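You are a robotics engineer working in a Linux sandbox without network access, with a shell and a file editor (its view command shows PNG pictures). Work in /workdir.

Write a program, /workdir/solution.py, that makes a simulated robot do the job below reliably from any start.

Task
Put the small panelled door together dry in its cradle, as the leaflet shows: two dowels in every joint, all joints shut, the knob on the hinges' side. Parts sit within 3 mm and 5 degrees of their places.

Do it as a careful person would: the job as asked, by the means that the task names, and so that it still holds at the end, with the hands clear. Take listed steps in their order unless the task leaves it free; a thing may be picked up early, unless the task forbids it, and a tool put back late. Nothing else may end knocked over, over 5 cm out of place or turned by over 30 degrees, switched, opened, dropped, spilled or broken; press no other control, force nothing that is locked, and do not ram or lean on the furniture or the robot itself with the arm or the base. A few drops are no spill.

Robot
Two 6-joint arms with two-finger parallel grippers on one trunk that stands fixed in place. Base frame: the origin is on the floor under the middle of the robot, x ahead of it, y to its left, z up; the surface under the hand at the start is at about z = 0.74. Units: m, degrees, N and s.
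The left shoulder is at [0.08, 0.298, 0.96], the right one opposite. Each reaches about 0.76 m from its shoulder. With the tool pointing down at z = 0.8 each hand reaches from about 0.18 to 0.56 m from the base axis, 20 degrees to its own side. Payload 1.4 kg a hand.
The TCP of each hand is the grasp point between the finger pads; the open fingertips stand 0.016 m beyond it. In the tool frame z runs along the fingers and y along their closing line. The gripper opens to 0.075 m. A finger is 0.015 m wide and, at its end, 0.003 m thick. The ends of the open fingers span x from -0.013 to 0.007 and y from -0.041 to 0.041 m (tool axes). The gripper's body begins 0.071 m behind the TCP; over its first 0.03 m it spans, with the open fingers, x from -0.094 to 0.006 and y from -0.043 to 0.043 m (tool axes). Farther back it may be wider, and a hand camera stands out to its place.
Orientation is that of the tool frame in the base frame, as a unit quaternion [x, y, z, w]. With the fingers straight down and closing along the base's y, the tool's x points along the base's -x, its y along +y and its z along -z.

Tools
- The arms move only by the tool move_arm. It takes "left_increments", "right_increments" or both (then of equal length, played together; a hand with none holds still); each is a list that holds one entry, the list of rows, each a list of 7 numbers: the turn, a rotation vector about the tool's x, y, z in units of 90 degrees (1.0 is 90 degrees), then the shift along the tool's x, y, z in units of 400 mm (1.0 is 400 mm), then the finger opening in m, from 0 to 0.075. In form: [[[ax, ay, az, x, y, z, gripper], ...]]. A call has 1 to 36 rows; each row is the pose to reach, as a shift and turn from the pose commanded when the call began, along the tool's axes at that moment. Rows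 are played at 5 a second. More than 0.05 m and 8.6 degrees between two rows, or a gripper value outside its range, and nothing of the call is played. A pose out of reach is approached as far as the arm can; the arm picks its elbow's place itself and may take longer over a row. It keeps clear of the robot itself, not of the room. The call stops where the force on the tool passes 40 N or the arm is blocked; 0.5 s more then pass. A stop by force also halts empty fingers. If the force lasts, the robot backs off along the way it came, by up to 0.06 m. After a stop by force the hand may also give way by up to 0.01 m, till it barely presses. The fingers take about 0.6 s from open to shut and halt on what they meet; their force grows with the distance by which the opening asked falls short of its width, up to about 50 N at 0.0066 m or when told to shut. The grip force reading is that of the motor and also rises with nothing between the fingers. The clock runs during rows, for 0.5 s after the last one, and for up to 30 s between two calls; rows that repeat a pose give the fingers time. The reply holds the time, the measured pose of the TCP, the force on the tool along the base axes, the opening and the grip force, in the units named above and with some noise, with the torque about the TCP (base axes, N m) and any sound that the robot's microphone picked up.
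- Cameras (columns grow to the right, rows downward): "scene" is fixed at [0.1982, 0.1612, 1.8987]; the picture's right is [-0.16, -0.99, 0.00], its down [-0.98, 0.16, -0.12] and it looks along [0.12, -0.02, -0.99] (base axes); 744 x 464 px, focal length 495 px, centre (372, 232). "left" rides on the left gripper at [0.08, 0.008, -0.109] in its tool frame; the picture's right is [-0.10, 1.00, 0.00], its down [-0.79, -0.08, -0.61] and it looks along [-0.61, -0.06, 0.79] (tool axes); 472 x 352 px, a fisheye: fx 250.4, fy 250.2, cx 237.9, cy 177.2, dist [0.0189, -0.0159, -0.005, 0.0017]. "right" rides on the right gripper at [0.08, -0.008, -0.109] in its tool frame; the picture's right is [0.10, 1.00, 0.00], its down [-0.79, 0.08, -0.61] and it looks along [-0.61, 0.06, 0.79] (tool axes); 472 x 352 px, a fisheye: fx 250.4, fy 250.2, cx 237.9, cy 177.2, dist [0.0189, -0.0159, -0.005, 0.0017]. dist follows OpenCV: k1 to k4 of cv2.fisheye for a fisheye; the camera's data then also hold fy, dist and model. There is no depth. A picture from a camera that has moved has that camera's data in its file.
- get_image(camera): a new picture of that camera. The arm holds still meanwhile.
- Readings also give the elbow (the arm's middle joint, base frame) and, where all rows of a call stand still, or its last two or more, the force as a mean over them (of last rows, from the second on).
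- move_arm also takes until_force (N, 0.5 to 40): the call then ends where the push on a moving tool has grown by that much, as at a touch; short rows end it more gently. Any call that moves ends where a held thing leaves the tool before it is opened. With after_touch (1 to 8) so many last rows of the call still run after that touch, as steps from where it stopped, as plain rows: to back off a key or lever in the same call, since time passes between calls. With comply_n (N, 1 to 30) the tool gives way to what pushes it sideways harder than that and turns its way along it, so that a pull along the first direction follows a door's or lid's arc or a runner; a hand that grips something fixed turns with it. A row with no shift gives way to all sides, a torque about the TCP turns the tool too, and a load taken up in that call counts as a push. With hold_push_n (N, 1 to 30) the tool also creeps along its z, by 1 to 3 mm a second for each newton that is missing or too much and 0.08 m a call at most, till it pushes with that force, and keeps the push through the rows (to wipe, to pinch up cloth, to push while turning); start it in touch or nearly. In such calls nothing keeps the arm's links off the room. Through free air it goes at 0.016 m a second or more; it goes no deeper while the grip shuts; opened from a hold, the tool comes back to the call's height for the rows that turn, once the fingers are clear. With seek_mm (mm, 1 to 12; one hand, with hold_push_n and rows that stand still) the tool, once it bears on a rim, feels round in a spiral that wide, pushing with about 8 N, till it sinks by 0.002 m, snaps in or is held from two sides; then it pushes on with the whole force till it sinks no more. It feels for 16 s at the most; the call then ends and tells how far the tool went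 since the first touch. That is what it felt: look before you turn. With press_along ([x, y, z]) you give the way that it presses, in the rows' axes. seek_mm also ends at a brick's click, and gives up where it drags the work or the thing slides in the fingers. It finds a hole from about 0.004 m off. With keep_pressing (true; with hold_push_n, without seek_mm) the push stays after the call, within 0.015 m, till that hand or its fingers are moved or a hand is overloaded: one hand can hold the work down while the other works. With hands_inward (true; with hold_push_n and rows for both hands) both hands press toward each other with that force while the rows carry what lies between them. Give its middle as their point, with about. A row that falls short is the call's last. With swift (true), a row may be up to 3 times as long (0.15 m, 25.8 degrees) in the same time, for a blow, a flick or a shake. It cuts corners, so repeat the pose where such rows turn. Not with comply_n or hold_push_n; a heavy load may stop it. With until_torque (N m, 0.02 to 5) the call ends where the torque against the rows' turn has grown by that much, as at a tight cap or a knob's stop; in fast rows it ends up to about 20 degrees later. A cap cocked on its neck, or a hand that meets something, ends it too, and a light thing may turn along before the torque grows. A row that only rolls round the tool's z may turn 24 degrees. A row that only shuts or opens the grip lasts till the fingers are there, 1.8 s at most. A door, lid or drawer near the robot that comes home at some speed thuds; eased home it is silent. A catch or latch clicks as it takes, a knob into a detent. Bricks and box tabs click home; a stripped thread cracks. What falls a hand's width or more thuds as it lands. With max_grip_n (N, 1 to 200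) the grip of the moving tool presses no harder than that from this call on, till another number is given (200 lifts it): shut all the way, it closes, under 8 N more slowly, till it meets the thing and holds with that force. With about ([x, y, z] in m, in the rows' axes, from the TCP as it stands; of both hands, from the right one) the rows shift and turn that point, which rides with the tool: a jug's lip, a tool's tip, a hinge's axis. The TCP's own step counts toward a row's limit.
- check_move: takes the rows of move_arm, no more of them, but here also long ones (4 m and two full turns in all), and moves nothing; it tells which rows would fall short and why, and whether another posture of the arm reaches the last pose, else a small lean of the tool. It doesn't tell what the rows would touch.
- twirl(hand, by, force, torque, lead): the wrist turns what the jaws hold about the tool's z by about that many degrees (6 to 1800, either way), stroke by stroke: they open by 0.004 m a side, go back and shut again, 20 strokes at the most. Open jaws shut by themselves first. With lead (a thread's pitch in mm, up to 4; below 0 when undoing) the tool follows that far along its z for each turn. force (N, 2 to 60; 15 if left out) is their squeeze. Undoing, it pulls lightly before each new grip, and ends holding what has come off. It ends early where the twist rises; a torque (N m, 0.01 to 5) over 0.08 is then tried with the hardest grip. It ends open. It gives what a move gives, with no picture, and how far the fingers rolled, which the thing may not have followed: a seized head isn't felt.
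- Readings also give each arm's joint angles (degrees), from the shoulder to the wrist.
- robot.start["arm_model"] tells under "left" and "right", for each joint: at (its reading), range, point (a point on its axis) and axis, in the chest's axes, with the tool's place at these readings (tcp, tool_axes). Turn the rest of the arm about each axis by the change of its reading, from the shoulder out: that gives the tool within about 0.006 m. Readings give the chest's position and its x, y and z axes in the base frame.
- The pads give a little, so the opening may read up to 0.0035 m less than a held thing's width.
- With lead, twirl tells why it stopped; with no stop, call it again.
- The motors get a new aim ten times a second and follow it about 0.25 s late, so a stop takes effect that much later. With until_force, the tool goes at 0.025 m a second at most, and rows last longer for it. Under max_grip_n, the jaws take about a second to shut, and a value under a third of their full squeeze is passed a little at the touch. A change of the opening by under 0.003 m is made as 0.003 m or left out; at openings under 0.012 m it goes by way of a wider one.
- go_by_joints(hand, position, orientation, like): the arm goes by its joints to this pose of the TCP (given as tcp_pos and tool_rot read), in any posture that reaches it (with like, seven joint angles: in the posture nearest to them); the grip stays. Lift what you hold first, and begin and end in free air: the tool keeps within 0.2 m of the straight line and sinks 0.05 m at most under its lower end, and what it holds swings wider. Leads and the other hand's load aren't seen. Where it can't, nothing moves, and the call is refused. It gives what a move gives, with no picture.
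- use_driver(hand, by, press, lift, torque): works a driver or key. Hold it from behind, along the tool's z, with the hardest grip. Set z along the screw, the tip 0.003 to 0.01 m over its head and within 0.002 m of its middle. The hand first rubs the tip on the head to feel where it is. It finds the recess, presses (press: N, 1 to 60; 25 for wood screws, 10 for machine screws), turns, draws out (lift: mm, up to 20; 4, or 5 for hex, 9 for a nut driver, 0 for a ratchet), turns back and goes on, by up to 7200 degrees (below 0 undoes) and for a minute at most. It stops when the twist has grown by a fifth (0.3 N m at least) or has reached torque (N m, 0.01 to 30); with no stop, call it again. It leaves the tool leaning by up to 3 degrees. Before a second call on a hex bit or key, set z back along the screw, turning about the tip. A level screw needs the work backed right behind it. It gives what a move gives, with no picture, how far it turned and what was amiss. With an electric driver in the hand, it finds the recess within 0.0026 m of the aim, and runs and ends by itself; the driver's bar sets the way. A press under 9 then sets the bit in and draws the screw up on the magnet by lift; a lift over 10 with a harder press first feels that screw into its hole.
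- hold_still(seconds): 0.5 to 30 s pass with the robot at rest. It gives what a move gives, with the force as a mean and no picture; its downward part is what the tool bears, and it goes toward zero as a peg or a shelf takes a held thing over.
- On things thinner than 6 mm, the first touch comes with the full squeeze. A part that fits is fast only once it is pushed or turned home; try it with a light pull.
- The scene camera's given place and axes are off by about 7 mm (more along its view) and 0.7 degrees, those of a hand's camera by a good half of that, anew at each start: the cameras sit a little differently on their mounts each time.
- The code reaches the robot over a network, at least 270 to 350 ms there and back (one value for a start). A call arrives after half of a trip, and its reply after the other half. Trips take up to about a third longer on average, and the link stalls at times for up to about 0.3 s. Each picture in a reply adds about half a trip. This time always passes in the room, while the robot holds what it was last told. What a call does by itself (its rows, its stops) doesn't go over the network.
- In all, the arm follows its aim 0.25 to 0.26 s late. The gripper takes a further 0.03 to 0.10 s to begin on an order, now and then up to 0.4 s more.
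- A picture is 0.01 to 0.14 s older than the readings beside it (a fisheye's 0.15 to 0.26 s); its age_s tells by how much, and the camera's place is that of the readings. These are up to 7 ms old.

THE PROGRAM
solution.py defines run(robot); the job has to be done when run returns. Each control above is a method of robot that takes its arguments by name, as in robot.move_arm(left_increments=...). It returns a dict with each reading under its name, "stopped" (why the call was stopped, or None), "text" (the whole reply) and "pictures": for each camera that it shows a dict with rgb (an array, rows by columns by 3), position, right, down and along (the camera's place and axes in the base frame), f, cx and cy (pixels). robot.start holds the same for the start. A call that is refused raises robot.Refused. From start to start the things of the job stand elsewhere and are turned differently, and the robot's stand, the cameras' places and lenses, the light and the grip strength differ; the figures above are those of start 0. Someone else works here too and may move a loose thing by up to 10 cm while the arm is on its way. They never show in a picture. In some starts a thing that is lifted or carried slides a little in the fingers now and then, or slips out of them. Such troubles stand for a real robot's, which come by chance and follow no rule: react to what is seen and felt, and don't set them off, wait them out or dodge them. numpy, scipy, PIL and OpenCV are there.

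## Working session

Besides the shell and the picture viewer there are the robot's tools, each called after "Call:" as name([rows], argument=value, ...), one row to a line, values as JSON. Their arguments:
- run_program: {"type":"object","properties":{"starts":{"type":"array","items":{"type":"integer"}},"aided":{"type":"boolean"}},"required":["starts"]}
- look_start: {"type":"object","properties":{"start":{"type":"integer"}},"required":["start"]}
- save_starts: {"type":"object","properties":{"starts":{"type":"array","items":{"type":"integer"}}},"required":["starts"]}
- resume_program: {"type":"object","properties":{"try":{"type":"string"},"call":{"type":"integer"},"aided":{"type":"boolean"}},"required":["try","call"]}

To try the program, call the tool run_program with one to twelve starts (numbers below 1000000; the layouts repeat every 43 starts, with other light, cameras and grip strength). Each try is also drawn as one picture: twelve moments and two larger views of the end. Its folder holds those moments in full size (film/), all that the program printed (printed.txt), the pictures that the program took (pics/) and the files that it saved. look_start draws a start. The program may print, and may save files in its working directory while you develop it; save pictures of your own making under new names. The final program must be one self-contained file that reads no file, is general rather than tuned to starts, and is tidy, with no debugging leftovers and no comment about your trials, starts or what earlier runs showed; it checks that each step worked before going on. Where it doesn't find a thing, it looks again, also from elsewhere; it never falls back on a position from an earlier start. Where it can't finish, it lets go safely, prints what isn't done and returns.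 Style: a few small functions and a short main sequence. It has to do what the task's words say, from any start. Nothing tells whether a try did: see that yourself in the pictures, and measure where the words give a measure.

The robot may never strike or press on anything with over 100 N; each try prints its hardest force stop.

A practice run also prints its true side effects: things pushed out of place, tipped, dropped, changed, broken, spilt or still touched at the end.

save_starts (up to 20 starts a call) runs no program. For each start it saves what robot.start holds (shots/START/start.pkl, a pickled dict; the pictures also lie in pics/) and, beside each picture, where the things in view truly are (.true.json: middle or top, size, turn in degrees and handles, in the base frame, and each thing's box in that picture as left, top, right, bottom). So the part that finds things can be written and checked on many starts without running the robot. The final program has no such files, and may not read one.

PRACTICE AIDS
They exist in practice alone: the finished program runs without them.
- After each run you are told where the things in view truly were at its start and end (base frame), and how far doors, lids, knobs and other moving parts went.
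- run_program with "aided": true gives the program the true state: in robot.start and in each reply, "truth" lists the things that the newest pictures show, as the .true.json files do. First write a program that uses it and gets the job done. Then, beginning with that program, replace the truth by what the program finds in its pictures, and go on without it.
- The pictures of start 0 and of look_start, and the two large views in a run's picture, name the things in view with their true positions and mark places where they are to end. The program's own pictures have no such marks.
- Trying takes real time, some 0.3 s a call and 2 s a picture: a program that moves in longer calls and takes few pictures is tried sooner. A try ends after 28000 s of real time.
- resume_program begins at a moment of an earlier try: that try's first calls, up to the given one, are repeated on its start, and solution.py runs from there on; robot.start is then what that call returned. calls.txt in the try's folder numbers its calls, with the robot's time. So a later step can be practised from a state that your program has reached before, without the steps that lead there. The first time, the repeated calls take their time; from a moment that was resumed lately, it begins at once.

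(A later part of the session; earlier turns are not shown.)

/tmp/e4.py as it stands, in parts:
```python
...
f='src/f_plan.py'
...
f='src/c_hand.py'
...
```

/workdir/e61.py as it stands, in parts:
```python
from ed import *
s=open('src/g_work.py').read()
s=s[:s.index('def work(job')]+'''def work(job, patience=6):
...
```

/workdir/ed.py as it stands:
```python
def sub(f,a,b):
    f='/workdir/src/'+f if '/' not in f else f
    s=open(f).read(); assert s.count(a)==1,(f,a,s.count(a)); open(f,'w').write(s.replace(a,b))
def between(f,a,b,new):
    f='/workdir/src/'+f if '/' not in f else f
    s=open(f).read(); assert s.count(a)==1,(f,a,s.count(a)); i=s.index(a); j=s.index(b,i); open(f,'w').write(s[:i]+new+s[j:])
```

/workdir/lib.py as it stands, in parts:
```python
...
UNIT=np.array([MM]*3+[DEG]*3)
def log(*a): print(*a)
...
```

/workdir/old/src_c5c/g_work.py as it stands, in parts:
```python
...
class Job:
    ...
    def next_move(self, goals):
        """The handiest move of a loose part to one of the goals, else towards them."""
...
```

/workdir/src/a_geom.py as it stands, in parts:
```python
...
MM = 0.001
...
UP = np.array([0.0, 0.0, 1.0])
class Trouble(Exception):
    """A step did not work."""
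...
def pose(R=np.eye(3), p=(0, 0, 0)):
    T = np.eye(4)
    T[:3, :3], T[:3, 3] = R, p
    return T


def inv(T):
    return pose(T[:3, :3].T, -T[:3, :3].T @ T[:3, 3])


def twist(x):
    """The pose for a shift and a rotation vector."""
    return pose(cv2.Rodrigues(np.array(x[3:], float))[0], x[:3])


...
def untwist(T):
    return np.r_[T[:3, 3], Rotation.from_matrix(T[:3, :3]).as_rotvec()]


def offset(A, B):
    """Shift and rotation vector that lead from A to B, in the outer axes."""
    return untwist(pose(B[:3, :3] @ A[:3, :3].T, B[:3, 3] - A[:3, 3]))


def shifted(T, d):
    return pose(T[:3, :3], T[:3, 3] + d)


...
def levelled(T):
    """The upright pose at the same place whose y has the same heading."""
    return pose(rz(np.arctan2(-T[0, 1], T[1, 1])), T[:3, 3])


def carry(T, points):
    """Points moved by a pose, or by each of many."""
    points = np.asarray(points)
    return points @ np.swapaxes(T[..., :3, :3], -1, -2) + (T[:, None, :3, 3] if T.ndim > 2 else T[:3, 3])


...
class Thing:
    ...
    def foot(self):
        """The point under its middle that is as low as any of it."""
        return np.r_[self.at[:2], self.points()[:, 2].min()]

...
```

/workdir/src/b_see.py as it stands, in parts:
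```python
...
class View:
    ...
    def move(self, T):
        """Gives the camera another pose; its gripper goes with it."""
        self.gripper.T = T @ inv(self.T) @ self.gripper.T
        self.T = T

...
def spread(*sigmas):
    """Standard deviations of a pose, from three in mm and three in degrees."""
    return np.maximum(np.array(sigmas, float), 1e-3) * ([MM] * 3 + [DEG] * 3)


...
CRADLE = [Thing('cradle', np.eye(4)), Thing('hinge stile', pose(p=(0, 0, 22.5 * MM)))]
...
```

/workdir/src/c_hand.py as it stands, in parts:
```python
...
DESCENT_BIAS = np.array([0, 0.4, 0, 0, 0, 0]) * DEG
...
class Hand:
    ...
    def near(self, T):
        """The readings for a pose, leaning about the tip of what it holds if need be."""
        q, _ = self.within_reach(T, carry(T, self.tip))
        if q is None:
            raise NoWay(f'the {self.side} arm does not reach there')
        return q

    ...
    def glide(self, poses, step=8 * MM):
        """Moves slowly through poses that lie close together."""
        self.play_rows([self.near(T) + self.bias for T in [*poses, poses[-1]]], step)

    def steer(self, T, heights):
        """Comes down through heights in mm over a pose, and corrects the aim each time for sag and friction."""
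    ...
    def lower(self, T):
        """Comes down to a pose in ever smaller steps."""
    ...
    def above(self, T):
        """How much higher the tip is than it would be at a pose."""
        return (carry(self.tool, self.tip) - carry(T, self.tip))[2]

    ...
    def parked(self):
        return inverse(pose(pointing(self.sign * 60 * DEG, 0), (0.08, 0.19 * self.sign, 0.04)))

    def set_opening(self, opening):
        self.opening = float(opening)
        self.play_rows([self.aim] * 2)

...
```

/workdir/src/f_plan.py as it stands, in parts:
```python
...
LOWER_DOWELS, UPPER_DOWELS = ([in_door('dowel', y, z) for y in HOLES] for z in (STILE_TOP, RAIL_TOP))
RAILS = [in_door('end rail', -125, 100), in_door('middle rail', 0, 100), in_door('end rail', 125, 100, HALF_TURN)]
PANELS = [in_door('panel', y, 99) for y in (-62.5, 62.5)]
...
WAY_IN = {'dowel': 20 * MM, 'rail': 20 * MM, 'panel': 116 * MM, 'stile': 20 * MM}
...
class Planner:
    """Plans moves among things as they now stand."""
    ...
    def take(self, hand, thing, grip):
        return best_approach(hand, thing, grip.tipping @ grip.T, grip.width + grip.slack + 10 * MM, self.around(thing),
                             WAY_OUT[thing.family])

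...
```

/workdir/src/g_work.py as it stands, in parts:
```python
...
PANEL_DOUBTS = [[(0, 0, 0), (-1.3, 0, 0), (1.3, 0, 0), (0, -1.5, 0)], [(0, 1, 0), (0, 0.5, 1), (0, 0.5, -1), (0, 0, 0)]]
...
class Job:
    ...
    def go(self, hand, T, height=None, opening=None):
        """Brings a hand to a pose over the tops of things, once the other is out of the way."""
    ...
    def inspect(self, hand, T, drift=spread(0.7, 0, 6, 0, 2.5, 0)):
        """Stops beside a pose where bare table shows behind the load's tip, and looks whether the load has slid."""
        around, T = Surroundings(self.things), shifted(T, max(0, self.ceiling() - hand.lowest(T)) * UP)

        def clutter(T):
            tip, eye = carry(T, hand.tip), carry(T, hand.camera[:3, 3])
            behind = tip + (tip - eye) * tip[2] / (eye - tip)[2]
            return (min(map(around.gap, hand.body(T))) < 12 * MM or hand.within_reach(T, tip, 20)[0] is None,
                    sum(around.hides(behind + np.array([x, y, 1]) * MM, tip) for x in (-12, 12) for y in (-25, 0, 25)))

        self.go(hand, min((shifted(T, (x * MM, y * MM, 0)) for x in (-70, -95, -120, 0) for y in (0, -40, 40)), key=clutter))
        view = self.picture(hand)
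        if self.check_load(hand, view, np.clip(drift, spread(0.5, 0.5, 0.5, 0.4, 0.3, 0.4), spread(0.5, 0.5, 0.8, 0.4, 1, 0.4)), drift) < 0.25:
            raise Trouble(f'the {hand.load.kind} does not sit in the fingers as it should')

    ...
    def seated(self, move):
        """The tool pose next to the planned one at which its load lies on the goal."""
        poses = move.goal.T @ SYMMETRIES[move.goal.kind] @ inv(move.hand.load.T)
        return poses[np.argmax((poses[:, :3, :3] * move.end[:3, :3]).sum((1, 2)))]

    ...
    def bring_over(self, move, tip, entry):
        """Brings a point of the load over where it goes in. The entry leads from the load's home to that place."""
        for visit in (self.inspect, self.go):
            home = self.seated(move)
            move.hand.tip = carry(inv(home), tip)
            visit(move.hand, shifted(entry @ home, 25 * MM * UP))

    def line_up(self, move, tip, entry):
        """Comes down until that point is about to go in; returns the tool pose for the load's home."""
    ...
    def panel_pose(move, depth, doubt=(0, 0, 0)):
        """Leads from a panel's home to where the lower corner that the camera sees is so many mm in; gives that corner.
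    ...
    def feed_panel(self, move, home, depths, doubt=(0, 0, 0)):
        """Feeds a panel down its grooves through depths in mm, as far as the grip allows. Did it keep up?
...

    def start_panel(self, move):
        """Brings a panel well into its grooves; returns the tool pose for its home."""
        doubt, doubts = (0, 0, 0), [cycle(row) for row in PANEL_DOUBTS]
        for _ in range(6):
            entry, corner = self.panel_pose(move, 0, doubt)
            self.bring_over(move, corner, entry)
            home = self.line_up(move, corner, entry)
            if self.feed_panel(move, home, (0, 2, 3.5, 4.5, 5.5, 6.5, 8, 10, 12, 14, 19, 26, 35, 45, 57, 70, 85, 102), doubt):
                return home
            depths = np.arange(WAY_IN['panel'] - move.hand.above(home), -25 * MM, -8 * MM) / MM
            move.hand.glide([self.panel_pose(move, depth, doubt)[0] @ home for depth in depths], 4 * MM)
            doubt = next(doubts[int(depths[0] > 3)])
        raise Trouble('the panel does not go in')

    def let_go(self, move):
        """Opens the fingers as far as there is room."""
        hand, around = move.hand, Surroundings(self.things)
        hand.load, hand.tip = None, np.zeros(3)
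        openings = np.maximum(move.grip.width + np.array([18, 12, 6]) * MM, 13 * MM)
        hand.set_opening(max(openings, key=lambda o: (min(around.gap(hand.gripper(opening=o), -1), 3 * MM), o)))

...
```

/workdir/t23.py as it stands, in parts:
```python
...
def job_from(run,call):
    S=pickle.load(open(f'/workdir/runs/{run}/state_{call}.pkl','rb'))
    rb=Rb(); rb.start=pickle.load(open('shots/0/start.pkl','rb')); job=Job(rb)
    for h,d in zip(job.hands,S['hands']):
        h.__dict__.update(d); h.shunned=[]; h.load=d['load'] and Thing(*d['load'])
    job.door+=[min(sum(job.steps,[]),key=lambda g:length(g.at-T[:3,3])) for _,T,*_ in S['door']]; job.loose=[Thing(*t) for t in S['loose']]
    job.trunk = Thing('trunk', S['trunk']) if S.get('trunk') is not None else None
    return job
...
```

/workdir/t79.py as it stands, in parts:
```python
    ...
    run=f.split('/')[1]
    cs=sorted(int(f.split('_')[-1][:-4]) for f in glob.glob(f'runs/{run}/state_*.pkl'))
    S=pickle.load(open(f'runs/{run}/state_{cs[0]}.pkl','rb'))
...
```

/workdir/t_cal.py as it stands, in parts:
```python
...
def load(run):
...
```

```bash
cd /workdir && python - <<'E'
from ed import *
sub('src/g_work.py','np.clip(drift, spread(0.5, 0.5, 0.5, 0.4, 0.3, 0.4), spread(0.5, 0.5, 0.8, 0.4, 1, 0.4)), drift)','spread(0.5, 0.5, 0.8, 0.4, 1, 0.4), drift)')
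between('src/g_work.py','    def start_panel(self, move):','    def let_go(','''    def grip_anew(self, move):
        """Undoes what a panel has slid and turned unseen: stands it on top of its stand between loose fingers."""
        hand, planner, upright = move.hand, Planner(self.hands, self.things), levelled(move.thing.T)
        places = [Thing('panel', upright @ pose(p=(x * MM, 0, 88 * MM - upright[2, 3]))) for x in (-16, 16)]
        place = min(places, key=lambda place: planner.take(hand, place, move.grip)[0])
        start = planner.take(hand, place, move.grip)[1]
        if start is None:
            return
        home = self.seated(replace(move, goal=place, end=start))
        hand.tip = carry(inv(home), place.foot())
        self.go(hand, shifted(home, 30 * MM * UP))
        with suppress(Landed):
            hand.lower(home)
        log('  stands', offset(home, hand.tool) / UNIT, offset(start, hand.tool) / UNIT, hand.force)  # DEV
        try:
            hand.opening, hand.bias = 13 * MM, DESCENT_BIAS
            hand.glide([hand.tool] * 3)
            hand.steer(start, (3, 1.5, 0))
        finally:
            hand.set_opening(0)
        log('  gripped anew', offset(start, hand.tool) / UNIT, hand.gap)  # DEV
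        hand.load.T = twist(untwist(inv(hand.tool) @ start) * (1, 0, 1, 0, 1, 0)) @ inv(move.grip.T)
        hand.tip = carry(hand.load.T, (0, 0, -60 * MM))
        self.inspect(hand, hand.tool, spread(6, 0, 0.5, 0, 0.3, 0))

    def start_panel(self, move):
        """Brings a panel well into its grooves; returns the tool pose for its home."""
        doubt, doubts = (0, 0, 0), [cycle(row) for row in PANEL_DOUBTS]
        for attempt in range(8):
            if attempt in (2, 6):
                self.grip_anew(move)
                doubt = 0, 0, 0
            entry, corner = self.panel_pose(move, 0, doubt)
            self.bring_over(move, corner, entry)
            home = self.line_up(move, corner, entry)
            if self.feed_panel(move, home, (0, 2, 3.5, 4.5, 5.5, 6.5, 8, 10, 12, 14, 19, 26, 35, 45, 57, 70, 85, 102), doubt):
                return home
            depths = np.arange(WAY_IN['panel'] - move.hand.above(home), -25 * MM, -8 * MM) / MM
            move.hand.glide([self.panel_pose(move, depth, doubt)[0] @ home for depth in depths], 4 * MM)
            doubt = next(doubts[int(depths[0] > 3)])
        raise Trouble('the panel does not go in')

''')
E
cat > t85.py <<'E'
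# can the panel be stood on the stand, in all layouts, with the planned grips?
from t23 import *
import lib
lib.log=lambda *a: None
for run in sys.argv[1:]:
    c=min(int(f.split('_')[-1][:-4]) for f in glob.glob(f'runs/{run}/state_*.pkl'))
    job=job_from(run,c); H=job.hands
    job.door=list(CRADLE)+LOWER_DOWELS+RAILS; ds=[t for t in job.loose if t.kind=='dowel']; job.loose=[t for t in job.loose if t.family not in('rail',)]
    o=[]
    for h in H:
        h.q=h.aim=h.parked()
        def travel(w,step=0,h=h):
            if len(w): h.q=h.aim=w[-1]
        h.travel=travel
    for _ in range(2):
      try:
        m=next_move(H,job.things,job.loose,[g for g in PANELS if g not in job.door]); job.loose.remove(m.thing); h=m.hand
        P=Planner(H,job.things); up=levelled(m.thing.T)
        places=[Thing('panel',up@pose(p=(x*MM,0,88*MM-up[2,3]))) for x in (-16,16)]
        cs=[P.take(h,p,m.grip) for p in places]; o.append([round(float(c[0]),1) for c in cs])
        start=min(cs,key=lambda c:c[0])[1]
        h.q=h.aim=h.near(start); h.gap=.004; h.opening=0; h.load=Thing('panel',inv(m.grip.T)); h.tip=carry(h.load.T,(0,0,-.06)); job.busy=h
        job.picture=lambda hand:None; job.check_load=lambda *a:1
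        job.inspect(h,h.tool); o.append((offset(start,h.tool)/UNIT).round().astype(int).tolist())
        job.go(h,shifted(m.end,.141*UP))
      except Exception as e: o.append('!!'+repr(e))
      h.load=None; h.tip=np.zeros(3); h.q=h.aim=h.parked(); job.busy=None; job.door.append(m.goal)
    print(int(run.split('start')[1])%43,o,flush=True)
E
(OMP_NUM_THREADS=1 python t85.py $(awk 'NR%2==1' layouts.txt) > a.txt 2>&1 &); OMP_NUM_THREADS=1 python t85.py $(awk 'NR%2==0' layouts.txt); sleep 4; cat a.txt
```

```text
2 [[0.7, 0.6], [-70, 0, 123, 0, 0, 0], [1.0, 1.0], [0, 40, 42, 0, 0, 0]]
5 [[1.5, 1.5], [-71, 0, 123, 0, 0, 0], [0.9, 1.0], [-70, 0, 42, 0, 0, 0]]
8 [[0.6, 0.6], [-70, 0, 123, 0, 0, 0], [0.8, 0.8], [0, 40, 44, 0, 0, 0]]
10 [[0.8, 0.8], [-71, 0, 124, 0, 0, 0], [1.0, 0.9], [-71, 0, 42, 0, 0, 0]]
12 [[0.5, 0.5], [-71, 0, 124, 0, 0, 0], [0.7, 0.7], [-1, 40, 43, 0, 0, 0]]
14 [[2.3, 2.2], [-71, 0, 124, 0, 0, 0], [1.1, 1.1], [-71, 0, 42, 0, 0, 0]]
16 [[0.9, 0.9], [-70, 0, 123, 0, 0, 0], [0.7, 0.6], [-70, 0, 42, 0, 0, 0]]
18 [[3.1, 2.9], [-69, 40, 123, 0, 0, 0], [1.4, 1.5], [-69, 0, 42, 0, 0, 0]]
20 [[0.7, 0.6], [-70, 0, 124, 0, 0, 0], [1.0, 1.0], [0, 0, 42, 0, 0, 0]]
22 [[1.7, 1.7], [-70, 0, 124, 0, 0, 0], [1.0, 1.0], [-70, 0, 42, 0, 0, 0]]
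24 [[1.6, 1.6], [-70, 0, 123, 0, 0, 0], [1.2, 1.2], [-70, 0, 42, 0, 0, 0]]
26 [[2.3, 2.1], [-70, 0, 123, 0, 0, 0], [0.9, 0.9], [-70, 0, 44, 0, 0, 0]]
28 [[1.0, 1.0], [-70, 0, 123, 0, 0, 0], [0.7, 0.7], [-70, 0, 43, 0, 0, 0]]
30 [[0.5, 0.5], [-70, 0, 123, 0, 0, 0], [0.7, 2.0], [0, -40, 42, 0, 0, 0]]
32 [[0.5, 0.5], [-70, 0, 123, 0, 0, 0], [1.4, 1.3], [-70, 0, 42, 0, 0, 0]]
34 [[1.3, 1.3], [-70, 0, 123, 0, 0, 0], [0.9, 1.0], [-70, 0, 42, 0, 0, 0]]
36 [[1.2, 1.3], [-75, 0, 123, 0, -3, 0], [1.3, 1.3], [-70, 0, 42, 0, 0, 0]]
38 [[2.0, 2.0], [-70, 0, 123, 0, 0, 0], [0.8, 0.8], [-70, 0, 42, 0, 0, 0]]
40 [[0.6, 0.6], [-70, 0, 124, 0, 0, 0], [1.3, 1.3], [-70, 0, 43, 0, 0, 0]]
42 [[0.5, 0.6], [-70, 0, 124, 0, 0, 0], [1.2, 1.2], [-70, 0, 43, 0, 0, 0]]
1 [[1.6, 1.6], [-70, 0, 123, 0, 0, 0], [1.4, 1.4], [-70, 0, 42, 0, 0, 0]]
3 [[2.3, 2.4], [-70, 40, 124, 0, 0, 0], [1.0, 0.9], [-69, 0, 46, 0, 0, 0]]
7 [[1.8, 1.8], [-70, -1, 124, 0, 0, 0], [1.1, 1.1], [-71, 0, 42, 0, 0, 0]]
9 [[1.6, 1.8], [-70, 0, 123, 0, 0, 0], [1.1, 1.2], [-70, 0, 42, 0, 0, 0]]
11 [[1.3, 1.4], [-70, 0, 124, 0, 0, 0], [1.2, 1.3], [-69, 0, 42, 0, 0, 0]]
13 [[2.2, 2.2], [-70, 0, 123, 0, 0, 0], [1.4, 1.3], [-70, 0, 42, 0, 0, 0]]
15 [[1.1, 1.0], [-69, 0, 123, 0, 0, 0], [0.7, 0.7], [-69, 0, 42, 0, 0, 0]]
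17 [[0.9, 0.9], [-70, 0, 123, 0, 0, 0], [1.3, 1.2], [-70, 0, 42, 0, 0, 0]]
19 [[0.9, 0.9], [-71, 0, 123, 0, 0, 0], [1.2, 1.2], [-71, 0, 42, 0, 0, 0]]
21 [[1.2, 1.3], [-70, 0, 123, 0, 0, 0], [1.1, 1.1], [-70, 0, 42, 0, 0, 0]]
23 [[1.6, 1.6], [-71, 0, 123, 0, 0, 0], [1.1, 1.1], [-71, -1, 43, 0, 0, 0]]
25 [[0.7, 0.7], [-70, 0, 123, 0, 0, 0], [0.6, 0.6], [-70, 0, 43, 0, 0, 0]]
27 [[1.9, 1.8], [-70, -40, 123, 0, 0, 0], [1.2, 1.2], [-70, 0, 43, 0, 0, 0]]
29 [[2.2, 2.3], [-70, 0, 124, 0, 0, 0], [1.1, 1.0], [-70, 0, 43, 0, 0, 0]]
31 [[0.9, 0.8], [-71, 0, 123, 0, 0, 0], [1.2, 1.2], [-71, 0, 43, 0, 0, 0]]
33 [[1.6, 1.6], [-70, -40, 123, 0, 0, 0], [1.2, 1.2], [-70, 0, 42, 0, 0, 0]]
35 [[1.0, 1.0], [-71, 0, 124, 0, 0, 0], [1.3, 1.2], [-1, 39, 43, 0, 0, 0]]
37 [[0.5, 0.5], [-70, 0, 123, 0, 0, 0], [0.7, 0.6], [0, 40, 42, 0, 0, 0]]
39 [[1.3, 1.3], [-71, 0, 123, 0, 0, 0], [1.2, 1.2], [-1, 39, 42, 0, 0, 0]]
41 [[1.4, 1.4], [-71, 0, 123, 0, 0, 0], [1.0, 1.0], [-71, 0, 42, 0, 0, 0]]
```

```bash
cd /workdir && ls src && wc -l src/*
```

```text
a_geom.py
b_see.py
c_hand.py
d_survey.py
e_find.py
f_plan.py
g_work.py
   385 src/a_geom.py
   196 src/b_see.py
   311 src/c_hand.py
    30 src/d_survey.py
   288 src/e_find.py
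   329 src/f_plan.py
   503 src/g_work.py
  2042 total
```

```bash
cd /workdir && cat build.sh final.sh && ls exp && cat exp/dev.py && cat rp.py && cat t81.py
```

```text
#!/bin/sh
cd /workdir; cat src/[a-w]_*.py exp/dev.py exp/$1.py > solution.py; python -m py_compile solution.py
#!/bin/sh
cd /workdir; cat src/[a-w]_*.py | grep -v '# DEV$' > solution.py; python -m py_compile solution.py
all.py
collect.py
dev.py
e1.py
e2.py
e3.py
e4.py
e5.py
e6.py
e7.py
e8.py
e9.py
f1.py
f2.py
k1.py
p1.py
r.py


# ---------------------------------------------------------------- development harness
import pickle, time, sys, traceback, json, resource
LOG = open('log.txt', 'w')
UNIT = np.array([MM] * 3 + [DEG] * 3)
np.set_printoptions(precision=1, suppress=True, linewidth=200)
REC = None
LIMIT = 1800
def log(*a):
    print(*[str(x).replace('\n', '') if isinstance(x, np.ndarray) else x for x in a], file=LOG, flush=True)

class Recorder:
    def __init__(self, robot, first=0):
        global REC
        self.robot, self.count, self.truth, self.time = robot, first, None, 0
        self.start, self.Refused, REC = robot.start, robot.Refused, self
    def __getattr__(self, name):
        def call(**kw):
            self.count += 1
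            if self.count > LIMIT: raise RuntimeError('call limit')
            reply = getattr(self.robot, name)(**kw)
            self.truth, self.time = reply.get('truth', self.truth), reply.get('time', self.time)
            if 'truth' in reply and name == 'get_image': watch(reply['truth'])
            if reply.get('stopped') or 'ound' in reply.get('text', ''): log('   !!', self.count, reply.get('stopped'), [l for l in reply['text'].split('\n') if 'ound' in l])
            return reply
        return call

SEEN = []
NAMES = {'fluted dowel': 'dowel', 'twin-grooved rail': 'middle rail', 'plywood door panel': 'panel', 'slotted block': 'stand', 'dowel holder': 'rack'}
JOB = None
def watch(truth):
    for t in truth:
        kind, c = NAMES.get(t['name'], t['name']), np.array(t['centre'])
        if kind in SHAPES and not any(k == kind and length(c - p) < 0.003 for k, p in SEEN):
            tips = [(h.foot @ forward(h.q))[:3, 3] for h in JOB.hands if h.load] if JOB else []
            if not any(length(c - p) < 0.12 for p in tips):
                if JOB and JOB.surveys: log('  truth new', REC.count, kind, c * 1000, t['yaw'], t['tilt'])
                SEEN.append((kind, c))
def compare(job):
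    log('stock', [(t.kind[:3], *(t.at / MM).round().astype(int).tolist(), *([round(np.arccos(min(1, abs(t.T[2, 2]))) / DEG)] if abs(t.T[2, 2]) < .99 else [])) for t in job.loose], len(job.loose), 'dowels', sum(t.kind == 'dowel' for t in job.loose))

SNAPS = open('snaps.pkl', 'wb')
def snap(tag, view, things):
    ok, png = cv2.imencode('.png', view.rgb)
    pickle.dump(dict(tag=tag, call=REC.count, truth=REC.truth, things=[(t.kind, t.T.copy()) for t in things],
                     view=dict(rgb=png, T=view.T, focal=view.focal, centre=view.centre, fisheye=view.fisheye, gripper=(view.gripper.T, view.gripper.opening))), SNAPS)
    SNAPS.flush()

def checkpoint(job):
    th = lambda ts: [(t.kind, t.T, 0, t.shades) for t in ts]
    hands = [{k: v for k, v in h.__dict__.items() if k not in ('robot', 'reply', 'sightings', 'load')} | dict(sightings=list(h.sightings.items()), load=h.load and (h.load.kind, h.load.T)) for h in job.hands]
    more = {k: v for k, v in job.__dict__.items() if k not in ('hands', 'busy', 'door', 'loose', 'steps', 'trunk')}
    pickle.dump(dict(hands=hands, busy=job.busy and job.busy.side, door=th(job.door[2:]), loose=th(job.loose), more=more, trunk=job.trunk and job.trunk.T), open(f'state_{REC.count}.pkl', 'wb'))
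    log('== checkpoint', REC.count, 't=%.0f' % REC.time, 'rss', resource.getrusage(0).ru_maxrss // 1024, 'cpu %.0f' % time.process_time())

def restore(robot, run, call):
    S = pickle.load(open(f'/workdir/runs/{run}/state_{call}.pkl', 'rb'))
    job = Job(Recorder(robot, call))
    for h, d in zip(job.hands, S['hands']):
        h.__dict__.update(d); h.sightings = {(*v['q'], *v['torques'], *v['lag']) if isinstance(v, dict) else v: s for v, s in d.get('sightings', [])}; h.load = d['load'] and Thing(*d['load'])
        if h.side == S['busy']: job.busy = h
    job.door += [min(sum(job.steps, []), key=lambda g: length(g.at - T[:3, 3])) for _, T, *_ in S['door']]; job.loose = [Thing(*t) for t in S['loose']]
    job.trunk = Thing('trunk', S['trunk']) if S.get('trunk') is not None else None
    job.surveys = 1; job.__dict__.update(S['more'])
    global JOB; JOB = job
    return job

def angles(T):
    z = T[:3, 2]; return 'yaw %.0f pitch %.0f' % (np.arctan2(-T[0, 1], T[1, 1]) / DEG, np.arctan2(-T[2, 0], -T[2, 2]) / DEG)
def describe(m, goals):
    return f'MOVE @{REC.count} {m.hand.side} {m.thing.kind} {m.thing.at / MM} {angles(m.start)} -> {"" if m.goal in goals else "table "}{m.goal.at / MM} {angles(m.end)} cost {m.cost:.1f}'

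def guarded(f):
    def run(robot):
        try:
            f(robot)
        except Exception:
            log(traceback.format_exc()); print(traceback.format_exc().splitlines()[-1])
    return run
# offline replay of perception on the pictures of an unlogged run
from lib import *
import lib, t80, types
SN=[]
class REC: count=0
def snap(tag,view,things):
    v=View.__new__(View); v.__dict__=dict(rgb=view.rgb,T=view.T.copy(),focal=view.focal,centre=view.centre,fisheye=view.fisheye,gripper=Thing('gripper',view.gripper.T.copy(),view.gripper.opening))
    SN.append(dict(tag=tag,call=REC.count,v=v,T=[Thing(t.kind,t.T.copy()) for t in things]))
QUIET=[False]
def log(*a):
    if not QUIET[0] and not str(a[0]).startswith(('    route','      steer')): print(*a)
def compare(job): print('stock',[(t.kind[:3],*(t.at/MM).round().astype(int).tolist()) for t in job.loose if t.kind!='dowel'])
lib.__dict__.update(snap=snap,log=log,REC=REC,compare=compare)
class Replay:
    class Refused(Exception): pass
    def __init__(s,run):
        s.run=run; calls,fs=t80.pics(run); s.pics=[(n,f) for (n,_),f in zip(calls,fs)]; s.k=0; s.width=0
        s.cmd={}; s.open={'left':.075,'right':.075}
        for side,sg in (('left',1),('right',-1)):
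            j=json.load(open(f'runs/{run}/pics/000_{side}.json')); s.cmd[side]=camera_pose(j)@inv(pose(rz(sg*5.65*DEG))@CAMERA_MOUNT)
        s.start=s.reply()
    def seek(s,n): s.k=[k for k,(c,_) in enumerate(s.pics) if c>=n][0]
    def reply(s):
        r={'stopped':None}
        for side,T in s.cmd.items():
            r.update({f'{side}_tool_rot':Rotation.from_matrix(T[:3,:3]).as_quat(),f'{side}_tcp_pos':T[:3,3],f'{side}_opening':s.open[side] or s.width,f'{side}_wrist_force':[0,0,0]})
        return r
    def move_arm(s,**kw):
        for side in s.cmd:
            if rows:=kw.get(side+'_increments'):
                r=np.array(rows[0][-1]); s.cmd[side]=s.cmd[side]@twist(np.r_[r[3:6]*.4,r[:3]*90*DEG]); s.open[side]=r[6]
        return s.reply()
    def go_by_joints(s,hand,position,orientation):
        s.cmd[hand]=pose(Rotation.from_quat(orientation).as_matrix(),position); return s.reply()
    def get_image(s,camera):
        n,f=s.pics[s.k]; s.k+=1; REC.count=n; assert camera in f,(camera,f)
        j=json.load(open(f)); j['rgb']=cv2.imread(f[:-4]+'png')[...,::-1].copy()
        return {'pictures':{camera:j}}
def keep(job,name):
    pickle.dump(dict(hands=[{k:v for k,v in h.__dict__.items() if k not in('robot','reply')} for h in job.hands],loose=[(t.kind,t.T,0,t.shades) for t in job.loose],trunk=job.trunk and job.trunk.T,surveys=job.surveys,cmd=job.hands[0].robot.cmd),open(f'v/{name}.pkl','wb'))
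def back(run,name):
    S=pickle.load(open(f'v/{name}.pkl','rb')); rb=Replay(run); job=Job(rb); rb.cmd=S['cmd']
    for h,d in zip(job.hands,S['hands']): h.__dict__.update(d)
    job.loose=[Thing(*t) for t in S['loose']]; job.trunk=Thing('trunk',S['trunk']) if S['trunk'] is not None else None; job.surveys=S['surveys']; job.busy=job.hands[1]
    return rb,job
def draw(d,s=2,marks=True):
    v=d['v']; im=cv2.resize(v.rgb,None,fx=s,fy=s,interpolation=cv2.INTER_CUBIC)
    for t in d['T'] if marks else []:
        for u in v.project(v.open_edges(t,d['T'])[:,:3]): cv2.circle(im,tuple((((u+.5)*s-.5)*16).astype(int)),10,(0,255,0),-1,shift=4)
    return im
if __name__=='__main__':
    run=sys.argv[1]; rb=Replay(run); job=Job(rb); QUIET[0]=True
    job.survey()
    for n,nd in zip(sys.argv[2::2],sys.argv[3::2]):
        job.door=list(CRADLE)+(LOWER_DOWELS+RAILS)[:int(nd)]; rb.seek(int(n)); job.survey()
    for h in job.hands: print(h.side,len(h.sightings),h.base[:3,3]/MM,h.model[6:12]/DEG,h.model[24:]/UNIT,len(h.finger_fits))
    keep(job,run)
from rp import *
run=sys.argv[1]; rb,job=back(run,run); rb.width=.004
job.door=list(CRADLE)+LOWER_DOWELS+RAILS; job.loose=[t for t in job.loose if t.family not in('dowel','rail')]
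rb.seek({'047_start5114':539,'047_start28340':665}[run]); job.busy=None
job.picture=lambda hand: hand.picture()
def pic2(hand):
    # the real run took a second picture where a dowel seemed gone
    n,f=rb.pics[rb.k]
    if rb.pics[rb.k+1][0]==n+2: rb.k+=1
    return hand.picture()
job.go=lambda hand,T,height=None,opening=None: (setattr(hand,'opening',hand.opening if opening is None else opening),hand.go_by_joints(hand.near(shifted(T,.004*UP))),hand.play_rows([hand.near(T)]))
m=next_move(job.hands,job.things,job.loose,PANELS); h=m.hand
print(h.side,m.thing.at/MM,m.goal.at/MM,m.cost,'grip',untwist(m.grip.T)/UNIT,m.grip.short)
job.pick(m)
def rel(): 
    d=offset(inv(m.grip.T)[None][0] if True else 0,h.load.T); return d/UNIT
job.picture=pic2
L0=h.load.T.copy()
def show(tag): print('   >',tag,REC.count,'load vs first (tool axes)',offset(L0,h.load.T)/UNIT)
for k in range(6):
    entry,corner=job.panel_pose(m,0,(0,0,0))
    job.bring_over(m,corner,entry); show('inspect')
    for _ in range(2):
        home=job.sight_goal(m,carry(entry,corner)); show('goal')
        v=SN[-1]['v']; P=v.gripper.T@h.load.T
        print('      panel vs goal',offset(m.goal.T@max(SYMMETRIES['panel'],key=lambda S:(S[:3,:3]*P[:3,:3]).sum()),P)/UNIT)
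pickle.dump(SN,open(f'v/{run}_sn.pkl','wb'))
```

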